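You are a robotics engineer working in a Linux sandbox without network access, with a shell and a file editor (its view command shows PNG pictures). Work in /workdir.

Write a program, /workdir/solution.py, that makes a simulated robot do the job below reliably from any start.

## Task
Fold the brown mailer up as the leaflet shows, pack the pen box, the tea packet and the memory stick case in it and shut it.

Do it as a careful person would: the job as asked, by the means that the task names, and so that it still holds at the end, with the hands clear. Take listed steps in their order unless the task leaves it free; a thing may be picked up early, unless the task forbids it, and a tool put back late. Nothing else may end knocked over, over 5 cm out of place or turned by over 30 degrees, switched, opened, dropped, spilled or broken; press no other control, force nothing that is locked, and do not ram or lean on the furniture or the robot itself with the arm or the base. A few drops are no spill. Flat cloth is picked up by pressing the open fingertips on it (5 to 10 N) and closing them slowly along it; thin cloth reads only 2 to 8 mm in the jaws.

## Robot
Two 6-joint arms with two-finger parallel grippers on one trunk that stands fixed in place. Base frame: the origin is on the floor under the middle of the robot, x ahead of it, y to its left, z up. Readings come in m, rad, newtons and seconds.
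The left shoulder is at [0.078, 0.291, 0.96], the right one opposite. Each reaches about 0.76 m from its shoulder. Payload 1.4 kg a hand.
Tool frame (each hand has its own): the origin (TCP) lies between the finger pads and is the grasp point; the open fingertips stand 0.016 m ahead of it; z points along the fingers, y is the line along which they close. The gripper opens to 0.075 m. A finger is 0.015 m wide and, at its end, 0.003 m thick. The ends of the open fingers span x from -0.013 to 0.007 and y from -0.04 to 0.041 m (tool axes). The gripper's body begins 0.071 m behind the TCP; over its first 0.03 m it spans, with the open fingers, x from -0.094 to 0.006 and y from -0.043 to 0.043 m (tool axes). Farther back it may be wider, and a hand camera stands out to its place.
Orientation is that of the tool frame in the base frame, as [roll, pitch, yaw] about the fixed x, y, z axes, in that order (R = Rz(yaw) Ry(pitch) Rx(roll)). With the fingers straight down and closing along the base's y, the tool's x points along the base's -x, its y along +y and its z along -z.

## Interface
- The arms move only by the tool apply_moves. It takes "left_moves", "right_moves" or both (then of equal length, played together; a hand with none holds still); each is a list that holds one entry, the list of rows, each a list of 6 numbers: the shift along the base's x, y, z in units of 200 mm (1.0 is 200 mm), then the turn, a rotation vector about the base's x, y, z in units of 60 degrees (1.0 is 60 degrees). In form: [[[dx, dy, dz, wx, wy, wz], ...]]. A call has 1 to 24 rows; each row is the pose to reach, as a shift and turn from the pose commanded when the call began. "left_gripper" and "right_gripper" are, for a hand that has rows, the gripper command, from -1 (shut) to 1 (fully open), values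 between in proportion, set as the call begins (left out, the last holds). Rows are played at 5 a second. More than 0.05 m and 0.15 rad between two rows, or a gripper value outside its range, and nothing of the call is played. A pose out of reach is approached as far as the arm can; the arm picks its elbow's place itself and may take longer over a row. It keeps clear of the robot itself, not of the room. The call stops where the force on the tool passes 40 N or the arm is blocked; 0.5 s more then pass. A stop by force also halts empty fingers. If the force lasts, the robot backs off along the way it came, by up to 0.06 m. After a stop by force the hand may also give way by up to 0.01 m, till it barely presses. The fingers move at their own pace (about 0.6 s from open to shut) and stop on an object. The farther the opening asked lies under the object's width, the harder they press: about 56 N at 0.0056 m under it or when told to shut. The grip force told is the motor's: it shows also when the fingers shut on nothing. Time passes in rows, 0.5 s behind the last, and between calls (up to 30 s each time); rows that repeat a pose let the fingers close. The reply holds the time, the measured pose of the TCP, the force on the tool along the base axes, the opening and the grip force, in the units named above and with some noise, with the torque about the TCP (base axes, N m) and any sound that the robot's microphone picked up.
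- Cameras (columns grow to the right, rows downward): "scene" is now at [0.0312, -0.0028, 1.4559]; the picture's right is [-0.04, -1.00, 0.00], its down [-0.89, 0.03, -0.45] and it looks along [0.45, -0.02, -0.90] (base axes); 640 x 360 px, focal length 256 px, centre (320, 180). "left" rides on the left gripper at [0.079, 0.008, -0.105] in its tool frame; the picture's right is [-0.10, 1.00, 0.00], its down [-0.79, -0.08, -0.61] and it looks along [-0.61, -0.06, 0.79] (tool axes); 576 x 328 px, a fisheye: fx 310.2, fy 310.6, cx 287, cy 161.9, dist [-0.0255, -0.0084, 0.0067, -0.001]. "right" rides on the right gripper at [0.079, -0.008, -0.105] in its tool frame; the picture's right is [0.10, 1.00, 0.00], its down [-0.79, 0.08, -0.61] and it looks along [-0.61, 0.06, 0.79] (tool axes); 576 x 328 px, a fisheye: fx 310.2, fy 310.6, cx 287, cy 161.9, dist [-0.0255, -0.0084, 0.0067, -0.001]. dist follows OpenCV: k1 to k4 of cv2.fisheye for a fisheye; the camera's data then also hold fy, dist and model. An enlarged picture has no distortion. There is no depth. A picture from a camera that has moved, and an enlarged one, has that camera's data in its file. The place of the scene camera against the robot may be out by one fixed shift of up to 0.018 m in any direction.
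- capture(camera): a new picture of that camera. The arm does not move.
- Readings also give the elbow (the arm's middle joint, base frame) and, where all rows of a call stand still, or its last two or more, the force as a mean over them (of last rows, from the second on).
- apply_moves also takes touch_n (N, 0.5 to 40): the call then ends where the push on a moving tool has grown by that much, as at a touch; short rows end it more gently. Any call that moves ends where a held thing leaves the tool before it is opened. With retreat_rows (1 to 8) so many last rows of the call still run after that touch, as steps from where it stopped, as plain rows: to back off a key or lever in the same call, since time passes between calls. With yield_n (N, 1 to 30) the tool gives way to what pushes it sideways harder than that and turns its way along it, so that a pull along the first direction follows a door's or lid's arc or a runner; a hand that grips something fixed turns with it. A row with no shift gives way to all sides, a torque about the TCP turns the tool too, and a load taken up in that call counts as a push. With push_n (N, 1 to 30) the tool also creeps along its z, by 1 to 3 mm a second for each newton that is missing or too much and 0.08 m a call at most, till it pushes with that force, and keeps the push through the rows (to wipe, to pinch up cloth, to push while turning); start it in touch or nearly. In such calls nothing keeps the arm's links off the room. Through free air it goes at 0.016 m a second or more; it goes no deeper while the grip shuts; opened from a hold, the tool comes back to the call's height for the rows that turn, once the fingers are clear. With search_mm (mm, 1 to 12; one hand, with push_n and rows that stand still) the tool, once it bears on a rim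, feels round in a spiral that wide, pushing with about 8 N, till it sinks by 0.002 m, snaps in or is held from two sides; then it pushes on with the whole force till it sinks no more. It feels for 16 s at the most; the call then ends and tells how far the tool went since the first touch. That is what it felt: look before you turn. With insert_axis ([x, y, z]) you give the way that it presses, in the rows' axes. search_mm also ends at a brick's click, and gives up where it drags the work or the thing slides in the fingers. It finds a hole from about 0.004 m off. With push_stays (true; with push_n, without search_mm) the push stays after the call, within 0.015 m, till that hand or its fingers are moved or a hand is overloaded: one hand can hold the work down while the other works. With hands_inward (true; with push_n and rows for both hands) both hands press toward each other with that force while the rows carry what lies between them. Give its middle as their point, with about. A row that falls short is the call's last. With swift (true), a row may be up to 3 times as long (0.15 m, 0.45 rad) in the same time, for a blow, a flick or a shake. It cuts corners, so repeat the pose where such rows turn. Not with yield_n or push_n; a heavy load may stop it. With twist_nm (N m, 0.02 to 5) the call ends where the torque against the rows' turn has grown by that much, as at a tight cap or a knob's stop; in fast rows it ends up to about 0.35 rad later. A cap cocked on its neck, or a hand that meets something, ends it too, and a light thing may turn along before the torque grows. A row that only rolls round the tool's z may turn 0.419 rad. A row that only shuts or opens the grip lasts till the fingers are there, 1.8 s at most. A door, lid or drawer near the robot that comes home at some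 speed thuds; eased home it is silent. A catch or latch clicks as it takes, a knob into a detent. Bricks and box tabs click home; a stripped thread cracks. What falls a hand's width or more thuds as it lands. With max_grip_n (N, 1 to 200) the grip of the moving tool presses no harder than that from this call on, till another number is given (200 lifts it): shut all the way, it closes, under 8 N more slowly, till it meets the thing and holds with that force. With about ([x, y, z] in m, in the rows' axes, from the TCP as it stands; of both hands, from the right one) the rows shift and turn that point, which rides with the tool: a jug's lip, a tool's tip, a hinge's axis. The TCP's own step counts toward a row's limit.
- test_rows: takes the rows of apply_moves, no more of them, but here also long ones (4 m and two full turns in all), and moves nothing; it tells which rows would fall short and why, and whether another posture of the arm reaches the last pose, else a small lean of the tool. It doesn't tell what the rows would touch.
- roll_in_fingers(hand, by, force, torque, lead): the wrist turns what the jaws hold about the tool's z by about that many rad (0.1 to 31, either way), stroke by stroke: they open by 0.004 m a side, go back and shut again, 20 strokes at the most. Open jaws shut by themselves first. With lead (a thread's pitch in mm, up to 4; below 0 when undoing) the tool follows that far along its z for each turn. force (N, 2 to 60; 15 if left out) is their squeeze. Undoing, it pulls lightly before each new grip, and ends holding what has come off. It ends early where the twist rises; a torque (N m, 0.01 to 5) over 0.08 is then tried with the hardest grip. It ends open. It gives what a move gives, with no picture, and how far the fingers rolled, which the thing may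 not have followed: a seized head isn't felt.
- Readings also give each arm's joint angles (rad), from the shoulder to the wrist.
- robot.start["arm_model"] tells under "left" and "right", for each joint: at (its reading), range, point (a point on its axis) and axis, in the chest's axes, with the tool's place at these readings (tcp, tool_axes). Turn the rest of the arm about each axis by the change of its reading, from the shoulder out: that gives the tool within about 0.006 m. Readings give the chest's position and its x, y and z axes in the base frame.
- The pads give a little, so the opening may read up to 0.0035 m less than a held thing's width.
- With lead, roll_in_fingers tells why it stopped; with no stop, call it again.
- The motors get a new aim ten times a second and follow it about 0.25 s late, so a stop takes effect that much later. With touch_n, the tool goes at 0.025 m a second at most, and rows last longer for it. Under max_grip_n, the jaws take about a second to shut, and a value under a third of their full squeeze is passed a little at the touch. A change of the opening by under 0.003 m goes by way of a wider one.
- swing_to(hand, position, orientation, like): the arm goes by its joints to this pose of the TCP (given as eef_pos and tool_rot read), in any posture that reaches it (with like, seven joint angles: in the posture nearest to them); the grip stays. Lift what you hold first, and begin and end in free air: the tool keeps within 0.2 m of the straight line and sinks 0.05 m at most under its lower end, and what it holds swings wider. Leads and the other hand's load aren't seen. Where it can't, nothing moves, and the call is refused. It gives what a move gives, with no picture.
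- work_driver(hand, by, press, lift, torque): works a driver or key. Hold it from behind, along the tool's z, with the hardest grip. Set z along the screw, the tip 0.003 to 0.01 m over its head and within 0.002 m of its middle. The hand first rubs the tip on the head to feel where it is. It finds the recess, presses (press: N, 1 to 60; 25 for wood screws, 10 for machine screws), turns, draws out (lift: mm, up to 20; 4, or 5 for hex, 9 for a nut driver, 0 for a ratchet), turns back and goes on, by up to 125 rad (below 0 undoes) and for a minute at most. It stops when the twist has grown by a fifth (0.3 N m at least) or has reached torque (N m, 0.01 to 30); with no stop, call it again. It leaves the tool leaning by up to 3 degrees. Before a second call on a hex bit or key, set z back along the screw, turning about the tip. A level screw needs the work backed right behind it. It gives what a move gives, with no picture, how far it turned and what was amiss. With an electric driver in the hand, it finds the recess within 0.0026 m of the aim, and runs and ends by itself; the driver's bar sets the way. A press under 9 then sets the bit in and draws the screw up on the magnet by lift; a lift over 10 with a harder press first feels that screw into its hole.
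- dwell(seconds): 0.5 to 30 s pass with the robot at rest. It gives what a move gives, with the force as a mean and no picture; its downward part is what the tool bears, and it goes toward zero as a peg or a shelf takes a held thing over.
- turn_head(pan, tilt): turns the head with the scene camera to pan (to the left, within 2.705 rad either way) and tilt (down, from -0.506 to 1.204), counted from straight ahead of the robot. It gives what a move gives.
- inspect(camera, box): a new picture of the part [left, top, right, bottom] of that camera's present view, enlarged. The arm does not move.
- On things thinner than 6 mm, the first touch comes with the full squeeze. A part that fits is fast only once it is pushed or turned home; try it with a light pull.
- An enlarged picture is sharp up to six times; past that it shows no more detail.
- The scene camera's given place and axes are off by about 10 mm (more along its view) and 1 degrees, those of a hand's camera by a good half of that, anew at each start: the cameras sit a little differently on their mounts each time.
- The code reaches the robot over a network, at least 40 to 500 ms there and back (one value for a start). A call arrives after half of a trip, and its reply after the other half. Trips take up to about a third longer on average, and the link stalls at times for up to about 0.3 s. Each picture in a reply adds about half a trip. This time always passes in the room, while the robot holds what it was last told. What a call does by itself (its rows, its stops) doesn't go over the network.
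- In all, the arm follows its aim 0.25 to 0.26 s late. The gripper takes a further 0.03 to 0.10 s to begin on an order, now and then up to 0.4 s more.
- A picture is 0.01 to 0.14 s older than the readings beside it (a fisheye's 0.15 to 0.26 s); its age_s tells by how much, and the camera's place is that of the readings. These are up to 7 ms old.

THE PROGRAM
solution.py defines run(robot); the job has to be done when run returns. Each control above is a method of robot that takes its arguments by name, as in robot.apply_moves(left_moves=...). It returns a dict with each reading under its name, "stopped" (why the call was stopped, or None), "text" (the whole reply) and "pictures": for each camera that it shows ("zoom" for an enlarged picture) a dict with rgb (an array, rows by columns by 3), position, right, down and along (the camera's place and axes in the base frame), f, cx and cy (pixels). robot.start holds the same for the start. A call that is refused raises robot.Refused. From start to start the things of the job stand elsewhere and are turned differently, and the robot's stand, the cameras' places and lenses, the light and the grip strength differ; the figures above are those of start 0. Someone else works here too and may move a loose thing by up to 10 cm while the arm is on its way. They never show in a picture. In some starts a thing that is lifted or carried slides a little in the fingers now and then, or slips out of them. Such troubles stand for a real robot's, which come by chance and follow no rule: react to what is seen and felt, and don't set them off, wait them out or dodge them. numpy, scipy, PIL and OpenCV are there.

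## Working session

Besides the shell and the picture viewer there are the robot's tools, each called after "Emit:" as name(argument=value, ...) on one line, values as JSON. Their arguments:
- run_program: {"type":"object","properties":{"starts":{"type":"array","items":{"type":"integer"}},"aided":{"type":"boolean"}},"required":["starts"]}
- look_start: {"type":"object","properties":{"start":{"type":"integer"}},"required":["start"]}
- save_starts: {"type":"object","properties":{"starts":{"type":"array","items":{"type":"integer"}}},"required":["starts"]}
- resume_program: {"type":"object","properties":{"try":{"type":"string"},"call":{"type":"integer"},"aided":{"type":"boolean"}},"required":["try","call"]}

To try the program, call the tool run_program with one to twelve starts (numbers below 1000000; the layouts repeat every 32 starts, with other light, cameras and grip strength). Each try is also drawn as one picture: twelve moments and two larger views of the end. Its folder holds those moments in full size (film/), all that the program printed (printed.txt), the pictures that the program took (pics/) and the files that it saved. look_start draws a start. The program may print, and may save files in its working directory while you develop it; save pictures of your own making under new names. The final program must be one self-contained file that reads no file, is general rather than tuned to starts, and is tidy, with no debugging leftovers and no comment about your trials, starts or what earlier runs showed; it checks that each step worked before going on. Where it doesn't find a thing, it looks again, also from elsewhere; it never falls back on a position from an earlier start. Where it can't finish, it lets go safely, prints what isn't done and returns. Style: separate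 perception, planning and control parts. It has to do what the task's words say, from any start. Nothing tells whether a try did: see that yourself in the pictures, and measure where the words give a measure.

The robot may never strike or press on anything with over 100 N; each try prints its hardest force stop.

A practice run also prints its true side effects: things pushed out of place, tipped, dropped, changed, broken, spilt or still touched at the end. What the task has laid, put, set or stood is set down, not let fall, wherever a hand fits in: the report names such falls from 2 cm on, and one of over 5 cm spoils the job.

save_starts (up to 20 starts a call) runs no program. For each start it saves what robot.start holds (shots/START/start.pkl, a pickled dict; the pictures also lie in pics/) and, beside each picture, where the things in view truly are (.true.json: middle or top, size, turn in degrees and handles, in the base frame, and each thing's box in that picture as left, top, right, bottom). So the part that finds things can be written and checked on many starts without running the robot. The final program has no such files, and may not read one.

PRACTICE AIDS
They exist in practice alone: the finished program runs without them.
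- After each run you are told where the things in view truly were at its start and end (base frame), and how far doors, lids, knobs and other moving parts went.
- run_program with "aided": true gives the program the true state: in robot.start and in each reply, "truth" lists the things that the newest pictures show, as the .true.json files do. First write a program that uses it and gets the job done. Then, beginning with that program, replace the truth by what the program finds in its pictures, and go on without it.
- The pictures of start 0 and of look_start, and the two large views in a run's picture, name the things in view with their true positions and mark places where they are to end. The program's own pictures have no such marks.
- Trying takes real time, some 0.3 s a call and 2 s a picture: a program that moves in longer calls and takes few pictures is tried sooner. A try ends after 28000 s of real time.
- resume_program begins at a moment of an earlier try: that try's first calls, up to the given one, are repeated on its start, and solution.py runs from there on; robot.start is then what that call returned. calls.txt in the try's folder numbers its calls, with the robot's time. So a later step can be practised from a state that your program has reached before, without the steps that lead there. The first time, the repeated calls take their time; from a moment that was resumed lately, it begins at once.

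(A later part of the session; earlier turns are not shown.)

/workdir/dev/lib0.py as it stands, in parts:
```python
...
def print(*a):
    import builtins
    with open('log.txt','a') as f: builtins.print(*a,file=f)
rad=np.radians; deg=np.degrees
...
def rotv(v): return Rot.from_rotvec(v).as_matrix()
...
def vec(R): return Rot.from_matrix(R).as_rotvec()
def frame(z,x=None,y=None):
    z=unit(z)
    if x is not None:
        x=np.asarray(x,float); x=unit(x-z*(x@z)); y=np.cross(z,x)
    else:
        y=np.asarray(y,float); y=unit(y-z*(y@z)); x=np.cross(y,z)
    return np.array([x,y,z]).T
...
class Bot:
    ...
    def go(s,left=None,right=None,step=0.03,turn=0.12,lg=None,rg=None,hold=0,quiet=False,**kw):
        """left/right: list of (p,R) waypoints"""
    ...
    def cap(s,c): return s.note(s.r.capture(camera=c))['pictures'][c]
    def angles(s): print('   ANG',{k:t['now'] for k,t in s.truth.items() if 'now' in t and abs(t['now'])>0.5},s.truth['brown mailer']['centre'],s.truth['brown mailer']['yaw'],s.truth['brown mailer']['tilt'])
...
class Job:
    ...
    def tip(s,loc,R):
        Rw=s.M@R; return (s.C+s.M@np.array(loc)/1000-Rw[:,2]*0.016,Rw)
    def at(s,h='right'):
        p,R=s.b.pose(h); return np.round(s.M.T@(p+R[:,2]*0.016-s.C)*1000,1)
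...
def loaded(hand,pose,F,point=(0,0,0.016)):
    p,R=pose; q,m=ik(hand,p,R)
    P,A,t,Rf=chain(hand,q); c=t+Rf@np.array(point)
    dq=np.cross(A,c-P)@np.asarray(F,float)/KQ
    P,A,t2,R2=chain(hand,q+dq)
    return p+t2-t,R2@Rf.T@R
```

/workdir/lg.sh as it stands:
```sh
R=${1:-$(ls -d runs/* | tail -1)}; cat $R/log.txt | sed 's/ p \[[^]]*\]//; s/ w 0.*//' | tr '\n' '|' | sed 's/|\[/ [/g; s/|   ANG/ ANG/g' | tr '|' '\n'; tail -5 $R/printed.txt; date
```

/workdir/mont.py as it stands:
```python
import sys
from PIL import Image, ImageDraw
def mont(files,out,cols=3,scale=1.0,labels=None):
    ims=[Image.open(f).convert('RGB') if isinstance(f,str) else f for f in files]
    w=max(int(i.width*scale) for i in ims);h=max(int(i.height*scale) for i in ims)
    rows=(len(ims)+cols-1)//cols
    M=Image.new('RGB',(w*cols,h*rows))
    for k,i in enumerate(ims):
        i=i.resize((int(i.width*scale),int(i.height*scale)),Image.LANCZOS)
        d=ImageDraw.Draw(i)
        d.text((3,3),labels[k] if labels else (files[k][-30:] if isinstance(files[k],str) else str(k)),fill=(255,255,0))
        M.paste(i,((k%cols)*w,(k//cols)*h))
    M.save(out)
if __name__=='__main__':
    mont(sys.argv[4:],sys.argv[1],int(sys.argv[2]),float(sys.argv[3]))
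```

```bash
cd /workdir; sh lg.sh | cut -c1-370
```

```text
  31.8 r err [-0.  -5.  -2.4] [-0.7  0.3 -0.2] F [0.2, -1.0, -1.5] [125.9 -89.6  22.1] ANG 45 39.9 27.4
  36.2 r err [-1.1 -7.3 -4.8] [-1.1  0.5 -0.3] F [0.7, -2.4, -0.2] [121.6 -90.5  26.2] ANG 60 46.6 27.3
  40.5 r err [-1.3 -7.2 -3.4] [-1.2  0.6 -0.3] F [-1.6, -1.6, 0.6] [113.3 -90.8  32.1] ANG 75 58.7 29.4
  44.9 r err [-2.3 -7.4 -2. ] [-1.2  0.5 -0.2] F [-1.1, -2.1, -0.3] [104.3 -91.7  35.8] ANG 90 71.0 34.2
  49.3 r err [-1.9 -8.1 -0.3] [-0.9  0.2 -0.3] F [0.2, -0.6, 0.1] [ 92.4 -91.2  36.7] ANG 110 88.4 43.8
  53.6 r err [-0.5 -6.5  0.7] [-0.7  0.3 -0.2] F [-3.1, -3.4, 1.6] [ 79.1 -90.   32.8] ANG 130 110.2 55.5
  58.0 r err [ 0.6 -2.4  3.5] [0.1 0.3 0.1] F [-1.0, -1.8, 0.8] [ 65.7 -89.3  27. ] ANG 150 132.7 68.0
  62.4 r err [-0.6 -0.8  6.8] [0.8 0.2 0.2] F [-1.1, -1.9, 1.9] [ 58.4 -90.6  19.1] ANG 170 150.0 79.9
  66.7 r err [1.9 1.  7.7] [ 1.1 -0.2  0.1] F [-2.0, -1.3, 2.9] [ 54.9 -88.2  11.9] ANG 185 163.9 94.4
  71.1 r err [2.2 1.7 7.1] [ 1.  -0.3 -0. ] F [-1.1, -1.1, 0.8] [ 54.2 -87.9  11.3] ANG 185 165.1 94.3 ANG {'right front ear': 93.4} [0.386, 0.118, 0.742] -95.0 0 ANG {'right front ear': 92.8} [0.386, 0.118, 0.742] -95.0 0 ANG {'right front ear': 92.5} [0.386, 0.118, 0.742] -95.0 0
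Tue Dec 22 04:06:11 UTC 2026
```

```bash
cd /workdir; ls; ls dev; cat dev/lib0.py; cat lg.sh
```

```text
dev
lg.sh
mont.py
pics
runs
shots
solution.py
start0
v
e1.py
e2.py
e3.py
e4.py
e5.py
e6.py
e7.py
e8.py
e9.py
fitk.py
kin0.py
lib0.py
rect.py
t_ik.py
import numpy as np, json, math, pickle
import cv2
from scipy.spatial.transform import Rotation as Rot, Slerp
np.set_printoptions(precision=4,suppress=True,linewidth=160)
_LOG=[]
def print(*a):
    import builtins
    with open('log.txt','a') as f: builtins.print(*a,file=f)
rad=np.radians; deg=np.degrees
def unit(v):
    v=np.asarray(v,float); return v/np.linalg.norm(v)
def rotv(v): return Rot.from_rotvec(v).as_matrix()
def rotz(a): return rotv([0,0,a])
def vec(R): return Rot.from_matrix(R).as_rotvec()
def frame(z,x=None,y=None):
    z=unit(z)
    if x is not None:
        x=np.asarray(x,float); x=unit(x-z*(x@z)); y=np.cross(z,x)
    else:
        y=np.asarray(y,float); y=unit(y-z*(y@z)); x=np.cross(y,z)
    return np.array([x,y,z]).T
SIDE={'left':1,'right':-1}
LO=np.array([-2.583,-1.536,0.035,-1.536,0.035,-2.059]);HI=np.array([3.019,2.059,3.054,1.536,3.107,2.059])
def ik(hand,p,R):
    """returns q (left-arm sign convention) and margin, or None"""
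    W=p-R@np.array([0.044,0,0.1664])-np.array([0.06,0.3*SIDE[hand],0.96])
    az=math.atan2(W[1],W[0]); er=np.array([math.cos(az),math.sin(az),0]); n=np.array([-er[1],er[0],0])
    a=R[:,2]; pitch=math.atan2(-a[2],a@er)
    r=W@er-0.02-0.074*math.cos(pitch); h=W[2]+0.074*math.sin(pitch)
    L1,L2=0.264,math.hypot(.245,.06); d=math.hypot(r,h)
    if d>L1+L2: return None,(L1+L2-d)*10
    if d<0.05: return None,-1
    e1=math.atan2(h,r)+math.acos((L1*L1+d*d-L2*L2)/(2*L1*d))
    e2=math.atan2(h,r)-math.acos((L2*L2+d*d-L1*L1)/(2*L2*d))
    q2=math.pi/2-e1; fp=-(e2-math.atan2(.06,.245))
    q3=fp-q2+math.pi/2; q4=pitch-fp
    q5=math.pi/2+math.asin(np.clip(a@n,-1,1))
    dd=er*math.cos(pitch)-np.array([0,0,math.sin(pitch)])
    ax5=np.cross(dd,n)
    q6=math.atan2(np.cross(-ax5,R[:,0])@(-a),-ax5@R[:,0])
    q=np.array([-az*SIDE[hand],q2,q3,q4,q5,q6*SIDE[hand]])
    m=min((q-LO).min(),(HI-q).min(),(L1+L2-d)*10)
    return q,m
class Bot:
    def __init__(s,robot):
        s.r=robot; s.last=robot.start; s.truth={}
        s.note(robot.start)
        s.cmd={h:s.pose(h) for h in SIDE}
        s.n=0; s.rec=[]
    def note(s,r):
        if 'left_eef_pos' in r: s.last=r
        for t in r.get('truth') or []: s.truth[t['name'].replace('brown mailer ','')]=t
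        return r
    def pose(s,h):
        return np.array(s.last[h+'_eef_pos']),Rot.from_euler('xyz',s.last[h+'_tool_rot']).as_matrix()
    def go(s,left=None,right=None,step=0.03,turn=0.12,lg=None,rg=None,hold=0,quiet=False,**kw):
        """left/right: list of (p,R) waypoints"""
        paths={h:(w if isinstance(w,list) else [w]) for h,w in (('left',left),('right',right)) if w is not None}
        if lg is not None and 'left' not in paths: paths['left']=[s.cmd['left']]
        if rg is not None and 'right' not in paths: paths['right']=[s.cmd['right']]
        K=max(len(w) for w in paths.values())
        rows={h:[] for h in paths}; cur={h:s.cmd[h] for h in paths}
        for k in range(K):
            nx={h:paths[h][min(k,len(paths[h])-1)] for h in paths}
            n=max(1,*[int(math.ceil(max(np.linalg.norm(nx[h][0]-cur[h][0])/step,np.linalg.norm(vec(nx[h][1]@cur[h][1].T))/turn)-1e-6)) for h in paths])
            for h in paths:
                w=vec(nx[h][1]@cur[h][1].T)
                for i in range(1,n+1): rows[h].append((cur[h][0]+(nx[h][0]-cur[h][0])*i/n,rotv(w*i/n)@cur[h][1]))
            cur=nx
        for h in paths: rows[h]+=[rows[h][-1]]*hold
        N=len(next(iter(rows.values())))
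        for a in range(0,N,24):
            args=dict(kw)
            for h in paths:
                p0,R0=s.cmd[h]
                args[h+'_moves']=[[list((p-p0)/0.2)+list(vec(R@R0.T)/rad(60)) for p,R in rows[h][a:a+24]]]
            if lg is not None: args['left_gripper']=lg
            if rg is not None: args['right_gripper']=rg
            r=s.note(s.r.apply_moves(**args)); s.n+=1
            for h in paths: s.cmd[h]=rows[h][a:a+24][-1]
            s.rec.append(({h:s.cmd[h] for h in SIDE},{k:v for k,v in r.items() if k not in ('text','pictures','truth')})); pickle.dump(s.rec,open('rec.pkl','wb'))
            extra=[l for l in r['text'].split('\n') if not l.startswith(('clock','left_','right_','chest','head','left joints','right joints','truth','[{','stops so far'))]
            if extra: print('  !!',extra)
            bad=r['stopped'] or any('out of reach' in k for k in r)
            if bad:
                for h in paths: s.cmd[h]=s.pose(h)
                break
        if not quiet:
            for h in paths: s.show(h)
        return r
    def show(s,h):
        p,R=s.pose(h); cp,cR=s.cmd[h]
        print(f"{s.last['clock']:6.1f} {h[0]} p",p,'err',np.round((p-cp)*1000,1),np.round(deg(vec(R@cR.T)),1),'F',s.last[h+'_ft_force'],'w',s.last[h+'_gripper_width'])
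    def zoom(s,P,half=0.1,cam='scene'):
        p=s.scene
        d=np.array(P)-p['position']; z=d@p['along']
        u,v=p['cx']+p['f']*d@p['right']/z,p['cy']+p['f']*d@p['down']/z
        w=min(p['f']*half/z,319);h=w*9/16
        u=min(max(u,w),640-w);v=min(max(v,h),360-h)
        return s.note(s.r.inspect(camera='scene',box=[int(u-w),int(v-h),int(u+w),int(v+h)]))['pictures']['zoom']
    def head(s,pan,tilt):
        s.note(s.r.turn_head(pan=pan,tilt=tilt)); s.scene=s.cap('scene')
    def cap(s,c): return s.note(s.r.capture(camera=c))['pictures'][c]
    def angles(s): print('   ANG',{k:t['now'] for k,t in s.truth.items() if 'now' in t and abs(t['now'])>0.5},s.truth['brown mailer']['centre'],s.truth['brown mailer']['yaw'],s.truth['brown mailer']['tilt'])
DOWN=frame([0,0,-1],x=[-1,0,0])
class Job:
    def __init__(s,b): s.b=b; s.upd()
    def upd(s):
        m=s.b.truth['brown mailer']; s.C=np.array(m['centre']); s.C[2]=0.74; s.M=rotz(rad(m['yaw']))
    def tip(s,loc,R):
        Rw=s.M@R; return (s.C+s.M@np.array(loc)/1000-Rw[:,2]*0.016,Rw)
    def at(s,h='right'):
        p,R=s.b.pose(h); return np.round(s.M.T@(p+R[:,2]*0.016-s.C)*1000,1)
def chain(hand,q):
    """joint points, axes (base frame; left-arm sign convention as ik), tcp, R"""
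    s=SIDE[hand]
    P=np.array([[0.06,0.3*s,0.92],[0.08,0.3*s,0.96],[0.08,0.3*s,1.224],[0.325,0.3*s,1.284],[0.325,0.3*s,1.21],[0.325,0.3*s,1.21]])
    A=np.array([[0,0,-s],[0,1,0],[0,1,0],[0,1,0],[1,0,0],[0,0,s]],float)
    q0=np.array([0,0,np.pi/2,np.pi/2,np.pi/2,0])
    R=np.eye(3);t=np.zeros(3);pts=[];ax=[]
    for p,w,d in zip(P,A,q-q0):
        pts.append(R@p+t);ax.append(R@w); r=rotv(w*d); t=R@(p-r@p)+t; R=R@r
    return np.array(pts),np.array(ax),R@np.array([0.281,0.3*s,1.0436])+t,R@DOWN
def qread(hand,r):
    q=np.array(r[hand+'_joint angles'])[[0,1,3,4,5,6]]
    if hand=='right': q[4]=np.pi-q[4]
    return q
KQ=np.array([72,72,72,12,12,10.])
def loaded(hand,pose,F,point=(0,0,0.016)):
    p,R=pose; q,m=ik(hand,p,R)
    P,A,t,Rf=chain(hand,q); c=t+Rf@np.array(point)
    dq=np.cross(A,c-P)@np.asarray(F,float)/KQ
    P,A,t2,R2=chain(hand,q+dq)
    return p+t2-t,R2@Rf.T@R
R=${1:-$(ls -d runs/* | tail -1)}; cat $R/log.txt | sed 's/ p \[[^]]*\]//; s/ w 0.*//' | tr '\n' '|' | sed 's/|\[/ [/g; s/|   ANG/ ANG/g' | tr '|' '\n'; tail -5 $R/printed.txt; date
```

```bash
cd /workdir; cat dev/e8.py; echo ------; cat dev/e9.py; ls start0 start0/pics; ls -d */ | head -50
```

```text
def run(robot):
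    b=Bot(robot); j=Job(b); tip=j.tip; M=j.M
    RL=frame([0.5,0,-1],x=[0,-1,0])
    b.go(left=tip([-10,-80,40],RL),lg=-1,rg=-1)
    b.go(left=loaded('left',tip([-10,-80,6],RL),[0,0,-12]))
    tests=[('flat-15',frame([0.27,0,-1],x=[0,-1,0]),0,0),('flat0 turn',frame([0,0,-1],x=[0,-1,0]),1,0),('slope',frame([-0.3,0,-1],x=[1,0,0]),0,7)]
    for name,R0,k,dx in tests:
        print('TEST',name,ik('right',*tip([150,-80,0],R0))[1])
        x=149+dx
        b.go(right=tip([x,-85,50],R0),quiet=True)
        b.go(right=tip([x,-85,5],R0),quiet=True)
        b.go(right=loaded('right',tip([x,-85,0],R0),[0,0,-4])); z0=j.at()[2]; print(j.at())
        b.go(right=loaded('right',tip([x-8,-85,z0],R0),M@[-5,0,-1]),step=0.003); x0=j.at()[0]; print(j.at())
        L=x0-92.5
        def P(a,ft=1.0):
            c,s=np.cos(rad(a)),np.sin(rad(a))
            return loaded('right',tip([92.5+L*c,-85,z0+L*s],rotv([0,-rad(min(a,25))*k,0])@R0),M@(-5*np.array([c,0,s])+ft*np.array([-s,0,c])))
        prev=0
        for a in (5,10,20,30,40,55,70,90):
            b.go(right=[P(t) for t in np.linspace(prev,a,4)[1:]],step=0.003); print(j.at()); prev=a
            b.cap('right'); now=b.truth['right front ear']['now']; print('   ANG',a,now)
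            if now<a-12: break
        p,R=b.cmd['right']
        b.go(right=[(b.pose('right')[0]+M@[0.02,0,0.0],R),tip([160,-85,60],R0)],step=0.004,quiet=True)
        b.cap('right'); b.angles()
        if b.truth['right front ear']['now']>3: break
------
def run(robot):
    b=Bot(robot); b.cap('right'); j=Job(b); tip=j.tip; M=j.M
    R0=frame([-0.7,0,-1],x=[0,-1,0])
    b.go(right=tip([165,-90,50],R0),quiet=True)
    b.go(right=tip([150,-90,6],R0),quiet=True)
    def P(a,r=36):
        c,s=np.cos(rad(a)),np.sin(rad(a))
        return tip([92.5+r*c+4*s,-90,max(4,2+r*s-4*c)],R0)
    lo=10
    for top in (45,60,75,90,110,130,150,170,185,185):
        b.go(right=[P(a) for a in np.linspace(lo,top,8)],step=0.012); print(j.at())
        b.cap('right'); a1=b.truth['right front ear']['now']
        lo=max(10,top-85)
        b.go(right=[P(a) for a in np.linspace(top,lo,6)],quiet=True)
        b.cap('right'); print('   ANG',top,a1,b.truth['right front ear']['now'])
    for i in range(3):
        robot.dwell(seconds=20); b.cap('right'); b.angles()
start0:
pics

start0/pics:
000_left.json
000_left.png
000_right.json
000_right.png
000_scene.json
000_scene.png
dev/
pics/
runs/
shots/
start0/
v/
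```

View /workdir/start0/pics/000_scene.png

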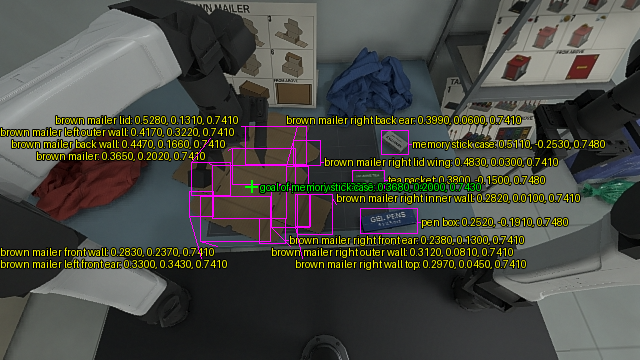

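```bash
cd /workdir; ls v pics runs; cat shots/0/pics/000_scene.true.json | head -c 5000
```

```text
pics:

runs:
003_start0
004_start1
005_start1
006_start9
007_start9
008_start9
009_start9
010_start9
011_start9
012_start30
013_start30
014_start30
015_start19
016_start9
017_start9

v:
a.png
b.png
{"time_s": 0.0, "things": [{"name": "brown mailer", "centre": [0.365, 0.202, 0.741], "size": [0.191, 0.108, 0.003], "yaw": -113.0, "tilt": 0, "foot_top_z": [0.74, 0.743], "box": [212, 165, 286, 218]}, {"name": "pen box", "centre": [0.252, -0.191, 0.748], "size": [0.148, 0.042, 0.016], "yaw": -82.0, "tilt": 0, "foot_top_z": [0.74, 0.756], "box": [360, 208, 417, 233]}, {"name": "brown mailer inside", "top": [0.368, 0.2, 0.743], "size": [0.147, 0.081], "yaw": -113.0}, {"name": "tea packet", "centre": [0.38, -0.15, 0.748], "size": [0.09, 0.052, 0.016], "yaw": -90.0, "tilt": 0, "foot_top_z": [0.74, 0.756], "box": [352, 170, 384, 189]}, {"name": "memory stick case", "centre": [0.511, -0.253, 0.748], "size": [0.075, 0.04, 0.016], "yaw": 43.0, "tilt": 0, "foot_top_z": [0.74, 0.756], "box": [381, 130, 408, 154]}, {"name": "brown mailer right front ear", "centre": [0.238, 0.13, 0.741], "handles": [[0.234, 0.112, 0.741]], "moves": "turns", "axis": [-0.92, 0.4, 0.0], "pivot": [0.245, 0.153, 0.741], "now": -0.0, "shut_open": [90.0, 0.0], "box": [259, 218, 285, 243]}, {"name": "brown mailer right outer wall", "centre": [0.312, 0.081, 0.741], "moves": "turns", "axis": [-0.92, 0.4, 0.0], "pivot": [0.327, 0.114, 0.741], "now": -0.0, "shut_open": [90.0, 0.0], "box": [271, 185, 309, 227]}, {"name": "brown mailer front wall", "centre": [0.283, 0.237, 0.741], "moves": "turns", "axis": [0.4, 0.92, 0.0], "pivot": [0.315, 0.223, 0.741], "now": 0.0, "shut_open": [90.0, 0.0], "box": [200, 196, 270, 241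]}, {"name": "brown mailer right wall top", "centre": [0.297, 0.045, 0.741], "moves": "turns", "axis": [-0.92, 0.4, 0.0], "pivot": [0.298, 0.049, 0.741], "now": 0.0, "shut_open": [90.0, 0.0], "box": [295, 194, 310, 226]}, {"name": "brown mailer right back ear", "centre": [0.399, 0.06, 0.741], "handles": [[0.389, 0.045, 0.741]], "moves": "turns", "axis": [-0.92, 0.4, 0.0], "pivot": [0.411, 0.081, 0.741], "now": 0.0, "shut_open": [90.0, 0.0], "box": [286, 166, 308, 189]}, {"name": "brown mailer right inner wall", "centre": [0.282, 0.01, 0.741], "handles": [[0.271, -0.015, 0.741]], "moves": "turns", "axis": [-0.92, 0.4, 0.0], "pivot": [0.296, 0.042, 0.741], "now": 0.0, "shut_open": [90.0, 0.0], "box": [297, 194, 332, 234]}, {"name": "brown mailer back wall", "centre": [0.447, 0.166, 0.741], "moves": "turns", "axis": [-0.4, -0.92, 0.0], "pivot": [0.414, 0.18, 0.741], "now": -0.0, "shut_open": [90.0, 0.0], "box": [232, 148, 295, 184]}, {"name": "brown mailer left front ear", "centre": [0.33, 0.343, 0.741], "handles": [[0.341, 0.358, 0.741]], "moves": "turns", "axis": [0.92, -0.4, 0.0], "pivot": [0.319, 0.322, 0.741], "now": -0.0, "shut_open": [90.0, 0.0], "box": [189, 191, 213, 216]}, {"name": "brown mailer left outer wall", "centre": [0.417, 0.322, 0.741], "moves": "turns", "axis": [0.92, -0.4, 0.0], "pivot": [0.403, 0.29, 0.741], "now": -0.0, "shut_open": [90.0, 0.0], "box": [191, 162, 230, 195]}, {"name": "brown mailer right lid wing", "centre": [0.483, 0.03, 0.741], "handles": [[0.481, 0.0, 0.741]], "moves": "turns", "axis": [-0.92, 0.4, 0.0], "pivot": [0.492, 0.054, 0.741], "now": 0.0, "shut_open": [90.0, 0.0], "box": [293, 140, 320, 165]}, {"name": "brown mailer lid", "centre": [0.528, 0.131, 0.741], "moves": "turns", "axis": [-0.4, -0.92, 0.0], "pivot": [0.479, 0.152,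 0.741], "now": -0.0, "shut_open": [90.0, 0.0], "box": [245, 126, 306, 164]}]}
```

```bash
cd /workdir; ls runs/003_start0 runs/003_start0/pics runs/004_start1/pics runs/005_start1/pics runs/017_start9 runs/017_start9/film; cat dev/e1.py | head -40
```

```text
runs/003_start0:
calls.txt
film
film.png
pics
printed.txt
solution.py

runs/003_start0/pics:
000_left.json
000_left.png
000_right.json
000_right.png
000_scene.json
000_scene.png
002_scene.json
002_scene.png
003_zoom.json
003_zoom.png
004_zoom.json
004_zoom.png
006_scene.json
006_scene.png
007_zoom.json
007_zoom.png
008_zoom.json
008_zoom.png
009_zoom.json
009_zoom.png
010_zoom.json
010_zoom.png
011_zoom.json
011_zoom.png
012_zoom.json
012_zoom.png
013_zoom.json
013_zoom.png

runs/004_start1/pics:
000_left.json
000_left.png
000_right.json
000_right.png
000_scene.json
000_scene.png
004_scene.json
004_scene.png
007_zoom.json
007_zoom.png
008_zoom.json
008_zoom.png
009_right.json
009_right.png

runs/005_start1/pics:
000_left.json
000_left.png
000_right.json
000_right.png
000_scene.json
000_scene.png
003_scene.json
003_scene.png
006_zoom.json
006_zoom.png
007_zoom.json
007_zoom.png
008_right.json
008_right.png
012_zoom.json
012_zoom.png
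013_zoom.json
013_zoom.png
014_right.json
014_right.png
017_right.json
017_right.png

runs/017_start9:
calls.txt
film
film.png
log.txt
pics
printed.txt
rec.pkl
solution.py

runs/017_start9/film:
00_0s.png
01_6s.png
02_17s.png
03_26s.png
04_32s.png
05_45s.png
06_51s.png
07_64s.png
08_71s.png
09_94s.png
10_135s.png
11_136s.png
def run(robot):
    b=Bot(robot); b.scene=robot.start['pictures']['scene']
    b.go(left=(np.array([0.33,0.45,0.98]),rotz(0.5)@DOWN))
    b.head(0,1.05)
    A=b.scene['along']
    P=b.scene['position']+A*0.5
    # side view (y axis along the view), then x axis along the view
    z=unit(np.cross(A,[0,1,0]))*0+np.array([0,1,0.])
    for R,g in ((frame(z,x=A),-1),(frame(z,x=A),1)):
        print(ik('right',P,R))
        r=robot.swing_to(hand='right',position=list(P),orientation=list(Rot.from_matrix(R).as_euler('xyz')))
        b.note(r); b.cmd['right']=(P,R)
        b.go(right=(P,R),rg=g,hold=4)
        p,R=b.pose('right')
        b.zoom(p-R[:,2]*0.05,0.13); b.zoom(p-R[:,2]*0.015,0.06)
        print('POSE',p,R.tolist())
        b.cap('right')
    b.go(right=(np.array([0.36,-0.1,0.9]),DOWN),rg=-1)
    b.cap('right')
    p0=b.cmd['right'][0]
    for ax in range(3):
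        for d in (1,2,3,4,6,8,6,4,3,2,1,0,-2,-4,0):
            p=p0.copy();p[ax]+=d/1000
            b.go(right=(p,DOWN))
```

```bash
cd /workdir; python3 mont.py v/a.png 3 0.6 runs/003_start0/pics/0{02_scene,03_zoom,04_zoom,06_scene,07_zoom,08_zoom,09_zoom,10_zoom,11_zoom}.png; python3 -c "
from PIL import Image
print(Image.open('v/a.png').size)"
```

```text
(1152, 648)
```

View /workdir/v/a.png

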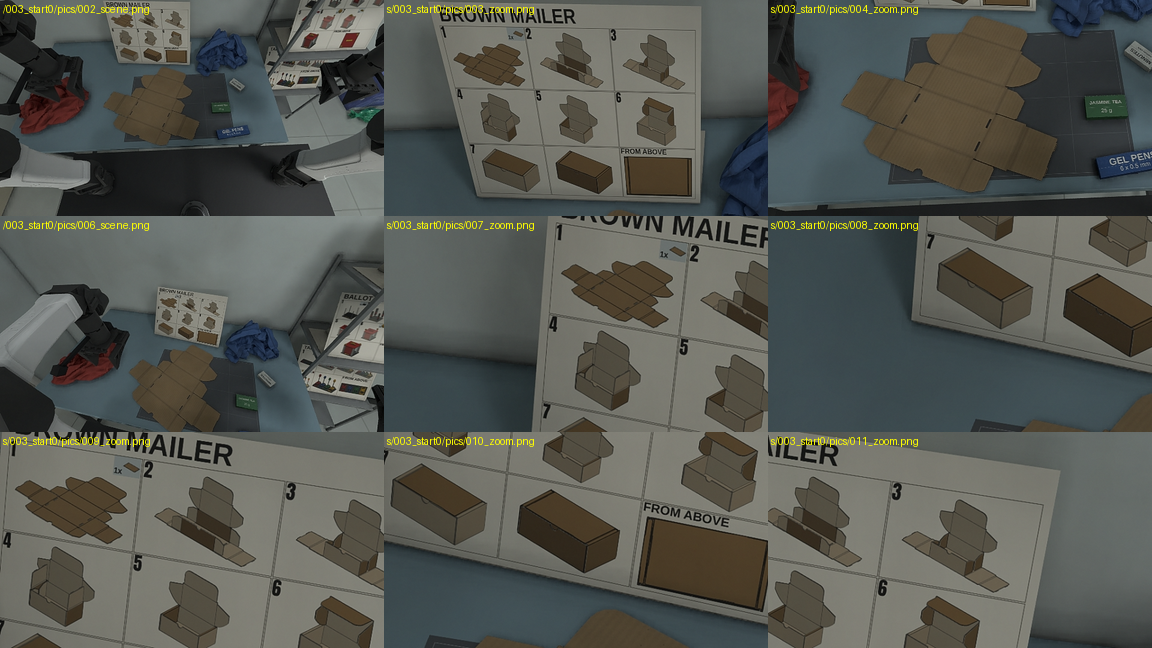

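```bash
cd /workdir; cat > dev/lay.py <<'E'
import json,pickle,numpy as np,cv2
ims=[]
for s in range(32):
    th={}
    for c in ('scene','left','right'):
        for t in json.load(open(f'shots/{s}/pics/000_{c}.true.json'))['things']: th[t['name']]=t
    m=th['brown mailer']
    print(s,m['centre'][:2],m['yaw'],*[(n[0],th[n]['centre'][:2],int(th[n]['yaw'])) for n in ('pen box','tea packet','memory stick case') if n in th])
    st=pickle.load(open(f'shots/{s}/start.pkl','rb')); p=st['pictures']['scene']
    X,Y=np.meshgrid(np.arange(0.9,0.1,-0.005),np.arange(0.75,-0.65,-0.005),indexing='ij')
    d=np.stack([X,Y,X*0+0.74],-1)-p['position']; z=d@p['along']
    u=p['cx']+p['f']*(d@p['right'])/z; v=p['cy']+p['f']*(d@p['down'])/z
    im=cv2.remap(np.ascontiguousarray(p['rgb']),u.astype('f'),v.astype('f'),cv2.INTER_LINEAR)
    im=np.clip(im*1.5,0,255).astype('uint8')
    cv2.drawMarker(im,(150,100),(255,255,0),0,6); cv2.putText(im,str(s),(2,12),0,0.45,(255,255,0))
    ims.append(im)
g=np.vstack([np.hstack(ims[i:i+4]) for i in range(0,32,4)])
cv2.imwrite('v/a.png',g[...,::-1])
E
python3 dev/lay.py
```

```text
0 [0.365, 0.202] -113.0 ('p', [0.252, -0.191], -82) ('t', [0.38, -0.15], -90) ('m', [0.511, -0.253], 43)
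1 [0.323, 0.083] -93.0 ('p', [0.316, -0.385], -179) ('t', [0.38, -0.25], -90) ('m', [0.522, -0.243], 29)
2 [0.391, 0.268] -117.0 ('p', [0.401, -0.266], 138) ('t', [0.413, -0.14], -91) ('m', [0.585, -0.151], 160)
3 [0.458, 0.178] -99.0 ('p', [0.359, -0.205], -100) ('t', [0.483, -0.206], 173) ('m', [0.624, -0.153], -152)
4 [0.412, 0.323] -95.0 ('p', [0.358, -0.22], -166) ('t', [0.413, -0.085], -91) ('m', [0.608, -0.151], -104)
5 [0.38, 0.131] -70.0 ('p', [0.31, -0.154], -85) ('t', [0.427, -0.253], 165) ('m', [0.539, -0.307], -60)
6 [0.462, 0.165] -74.0 ('p', [0.371, -0.167], -88) ('t', [0.491, -0.228], -125) ('m', [0.643, -0.187], 27)
7 [0.362, 0.28] -67.0 ('p', [0.248, -0.185], -92) ('t', [0.38, -0.05], -90) ('m', [0.343, -0.167], 91)
8 [0.448, 0.187] -122.0 ('p', [0.441, -0.287], 172) ('t', [0.48, -0.15], -90) ('m', [0.649, -0.281], -174)
9 [0.386, 0.118] -95.0 ('p', [0.492, -0.293], -81) ('t', [0.329, -0.28], 95) ('m', [0.601, -0.323], 50)
10 [0.404, 0.165] -57.0 ('p', [0.353, -0.32], -161) ('t', [0.428, -0.207], -90) ('m', [0.584, -0.254], 159)
11 [0.36, 0.206] -107.0 ('p', [0.327, -0.261], -61) ('t', [0.444, -0.232], 101) ('m', [0.566, -0.162], -119)
12 [0.378, 0.087] -56.0 ('p', [0.336, -0.336], 73) ('t', [0.494, -0.359], -42) ('m', [0.54, -0.245], -85)
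13 [0.454, 0.19] -101.0 ('p', [0.366, -0.122], 83) ('t', [0.55, -0.224], -93) ('m', [0.456, -0.21], 141)
14 [0.357, 0.192] -106.0 ('p', [0.276, -0.158], -95) ('t', [0.38, -0.15], -90) ('m', [0.477, -0.321], 30)
15 [0.383, 0.211] -114.0 ('p', [0.346, -0.274], -23) ('t', [0.478, -0.213], -81) ('m', [0.626, -0.227], -60)
16 [0.324, 0.142] -108.0 ('p', [0.316, -0.372], -28) ('t', [0.38, -0.2], -90) ('m', [0.478, -0.239], -85)
17 [0.393, 0.07] -55.0 ('p', [0.313, -0.274], -86) ('t', [0.429, -0.319], -123) ('m', [0.543, -0.34], 87)
18 [0.387, 0.229] -67.0 ('p', [0.324, -0.305], -155) ('t', [0.38, -0.15], -90) ('m', [0.499, -0.176], -102)
19 [0.366, 0.151] -89.0 ('p', [0.415, -0.329], 0) ('t', [0.43, -0.2], -90) ('m', [0.564, -0.228], -103)
20 [0.417, 0.151] -110.0 ('p', [0.378, -0.206], -99) ('t', [0.486, -0.251], -162) ('m', [0.63, -0.298], 58)
21 [0.467, 0.327] -76.0 ('p', [0.345, 0.013], 104) ('t', [0.501, -0.125], 71) ('m', [0.631, -0.142], 3)
22 [0.396, 0.133] -107.0 ('p', [0.31, -0.288], -104) ('t', [0.443, -0.337], -108) ('m', [0.604, -0.339], 14)
23 [0.488, 0.18] -68.0 ('p', [0.373, -0.225], -89) ('t', [0.525, -0.305], -114) ('m', [0.64, -0.226], 53)
24 [0.47, 0.242] -101.0 ('p', [0.333, -0.042], 81) ('t', [0.48, -0.1], -90) ('m', [0.546, -0.181], -179)
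25 [0.382, 0.212] -92.0 ('p', [0.345, -0.189], -90) ('t', [0.43, -0.15], -90) ('m', [0.529, -0.293], 149)
26 [0.363, 0.143] -106.0 ('p', [0.316, -0.247], -87) ('t', [0.435, -0.287], -158) ('m', [0.573, -0.222], -63)
27 [0.46, 0.249] -118.0 ('p', [0.395, -0.155], -86) ('t', [0.48, -0.1], -90) ('m', [0.647, -0.184], 30)
28 [0.404, 0.186] -72.0 ('p', [0.33, -0.233], -86) ('t', [0.43, -0.2], -90) ('m', [0.494, -0.307], -36)
29 [0.448, 0.111] -100.0 ('p', [0.336, -0.317], -100) ('t', [0.444, -0.365], -54) ('m', [0.576, -0.372], 43)
30 [0.469, 0.092] -84.0 ('p', [0.346, -0.172], 79) ('t', [0.452, -0.287], -84) ('m', [0.668, -0.32], 172)
31 [0.388, 0.276] -99.0 ('p', [0.354, -0.153], 30) ('t', [0.603, -0.153], 172) ('m', [0.564, -0.033], -86)
```

View /workdir/v/a.png

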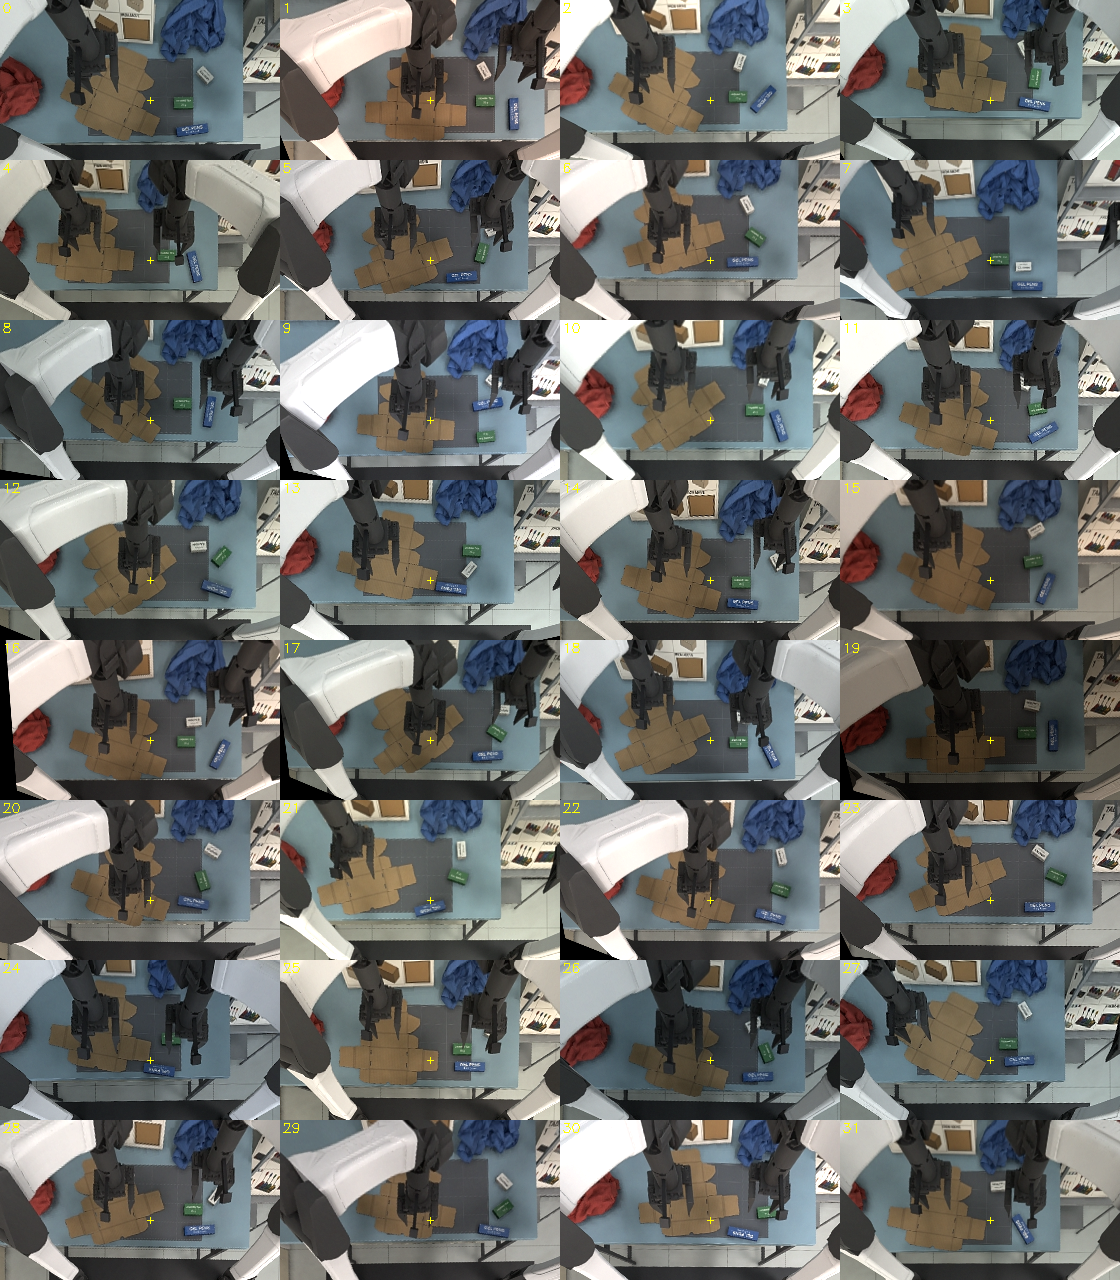

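```bash
cd /workdir; cat > dev/e10.py <<'E'
def run(robot):
    b=Bot(robot); j=Job(b); tip=j.tip; M=j.M
    RL=frame([0.6,0,-1],x=[0,-1,0])
    b.go(left=tip([-40,30,40],RL),lg=-1,rg=-1)
    b.go(left=loaded('left',tip([-40,30,4],RL),[0,0,-15]))
    R0=frame([0,-0.27,-1],x=[1,0,0]); R1=frame([-0.2,0.3,-1],x=[1,-1,0])
    X=45
    b.go(right=tip([X,-133,60],R0),quiet=True)
    b.go(right=tip([X,-133,5],R0),quiet=True)
    b.go(right=loaded('right',tip([X,-133,0],R0),[0,0,-4])); z0=j.at()[2]; print(j.at())
    b.go(right=loaded('right',tip([X,-124,z0],R0),M@[0,5,-1]),step=0.003); y0=j.at()[1]; print(j.at())
    L=-54-y0
    def P(a):
        c,s=np.cos(rad(a)),np.sin(rad(a))
        k=np.clip((a-35)/35,0,1); k2=np.clip((a-30)/80,0,1)
        R=rotv(vec(R1@R0.T)*k2)@R0
        r=L-14*k
        return loaded('right',tip([X,-54-r*c-4*k*s,z0+r*s-4*k*c],R),M@(-5*(1-k)*np.array([0,-c,s])+1.5*np.array([0,s,c])))
    prev=0
    for a in (10,30,50,70,90,120,150,165,180):
        b.go(right=[P(t) for t in np.linspace(prev,a,5)[1:]],step=0.005); print(j.at()); prev=a
        b.cap('right'); b.angles(); now=b.truth['front wall']['now']
        if now<a-25: break
    b.cap('left'); b.cap('scene')
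    b.go(right=[P(t) for t in np.linspace(prev,70,8)[1:]],step=0.01)
    b.go(right=tip([X,-110,110],R1))
    b.cap('right'); b.angles()
E
cat dev/lib0.py dev/e10.py > solution.py
```

```text
(no output)
```

Emit:
run_program(starts=[9], aided=true)

```text
start 9: the program ran to its end; ended at 20 s after 15 calls; force stops 0; side effects: mailer is still touched; picture: runs/018_start9/film.png
truly, at the start (base frame, m): brown mailer middle [0.386, 0.118, 0.741], turned -95.0 degrees; pen box middle [0.492, -0.293, 0.748], turned -81.0 degrees; brown mailer inside top [0.39, 0.118, 0.743], turned -95.0 degrees; tea packet middle [0.329, -0.28, 0.748], turned 95.0 degrees; memory stick case middle [0.601, -0.323, 0.748], turned 50.0 degrees; brown mailer right front ear middle [0.288, 0.01, 0.741], turned to -0.0 degrees (shut 90.0, open 0.0); brown mailer front wall middle [0.297, 0.126, 0.741], turned to 0.0 degrees (shut 90.0, open 0.0); brown mailer right inner wall middle [0.368, -0.089, 0.741], turned to 0.0 degrees (shut 90.0, open 0.0); brown mailer right outer wall middle [0.375, -0.013, 0.741], turned to -0.0 degrees (shut 90.0, open 0.0); brown mailer right wall top middle [0.372, -0.051, 0.741], turned to 0.0 degrees (shut 90.0, open 0.0); brown mailer right back ear middle [0.464, -0.005, 0.741], turned to 0.0 degrees (shut 90.0, open 0.0); brown mailer left front ear middle [0.308, 0.242, 0.741], turned to -0.0 degrees (shut 90.0, open 0.0); brown mailer back wall middle [0.475, 0.111, 0.741], turned to -0.0 degrees (shut 90.0, open 0.0); brown mailer left outer wall middle [0.397, 0.249, 0.741], turned to -0.0 degrees (shut 90.0, open 0.0); brown mailer left wall top middle [0.4, 0.288, 0.741], turned to 0.0 degrees (shut 90.0, open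 0.0); brown mailer left back ear middle [0.483, 0.227, 0.741], turned to 0.0 degrees (shut 90.0, open 0.0)
truly, at the end (base frame, m): brown mailer middle [0.389, 0.117, 0.741], turned -93.0 degrees; pen box middle [0.492, -0.293, 0.748], turned -81.0 degrees; brown mailer inside top [0.393, 0.117, 0.743], turned -93.0 degrees; tea packet middle [0.329, -0.28, 0.748], turned 95.0 degrees; memory stick case middle [0.601, -0.323, 0.748], turned 50.0 degrees; brown mailer left outer wall middle [0.396, 0.248, 0.741], turned to 0.0 degrees (shut 90.0, open 0.0); brown mailer back wall middle [0.478, 0.112, 0.741], turned to 0.0 degrees (shut 90.0, open 0.0); brown mailer left back ear middle [0.483, 0.228, 0.741], turned to 0.0 degrees (shut 90.0, open 0.0); brown mailer left wall top middle [0.399, 0.287, 0.742], turned to -0.0 degrees (shut 90.0, open 0.0); brown mailer front wall middle [0.299, 0.122, 0.742], turned to 0.0 degrees (shut 90.0, open 0.0); brown mailer left front ear middle [0.307, 0.239, 0.741], turned to 0.0 degrees (shut 90.0, open 0.0); brown mailer right front ear middle [0.294, 0.006, 0.742], turned to 0.0 degrees (shut 90.0, open 0.0); brown mailer left inner wall middle [0.401, 0.325, 0.742], turned to -0.0 degrees (shut 90.0, open 0.0); brown mailer left lid wing middle [0.572, 0.217, 0.741], turned to 0.0 degrees (shut 90.0, open 0.0); brown mailer lid middle [0.566, 0.107, 0.742], turned to -0.0 degrees (shut 90.0, open 0.0); brown mailer right back ear middle [0.47, -0.004, 0.742], turned to 0.0 degrees (shut 90.0, open 0.0)
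truly, parts that move: brown mailer right front ear turns from 90 (shut) to 0 (open) degrees: -0 at the start, -0 to -0 on the way, 0 at the end; brown mailer front wall turns from 90 (shut) to 0 (open) degrees: 0 at the start, 0 to 0 on the way, 0 at the end; brown mailer right inner wall turns from 90 (shut) to 0 (open) degrees: 0 at the start, 0 to 0 on the way, 0 at the end; brown mailer right outer wall turns from 90 (shut) to 0 (open) degrees: -0 at the start, -0 to 0.1 on the way, 0.1 at the end; brown mailer right wall top turns from 90 (shut) to 0 (open) degrees: 0 at the start, 0 to 0 on the way, -0 at the end; brown mailer right back ear turns from 90 (shut) to 0 (open) degrees: 0 at the start, 0 to 0 on the way, 0 at the end; brown mailer left front ear turns from 90 (shut) to 0 (open) degrees: -0 at the start, -0 to -0 on the way, 0 at the end; brown mailer back wall turns from 90 (shut) to 0 (open) degrees: -0 at the start, -0 to -0 on the way, 0 at the end
```

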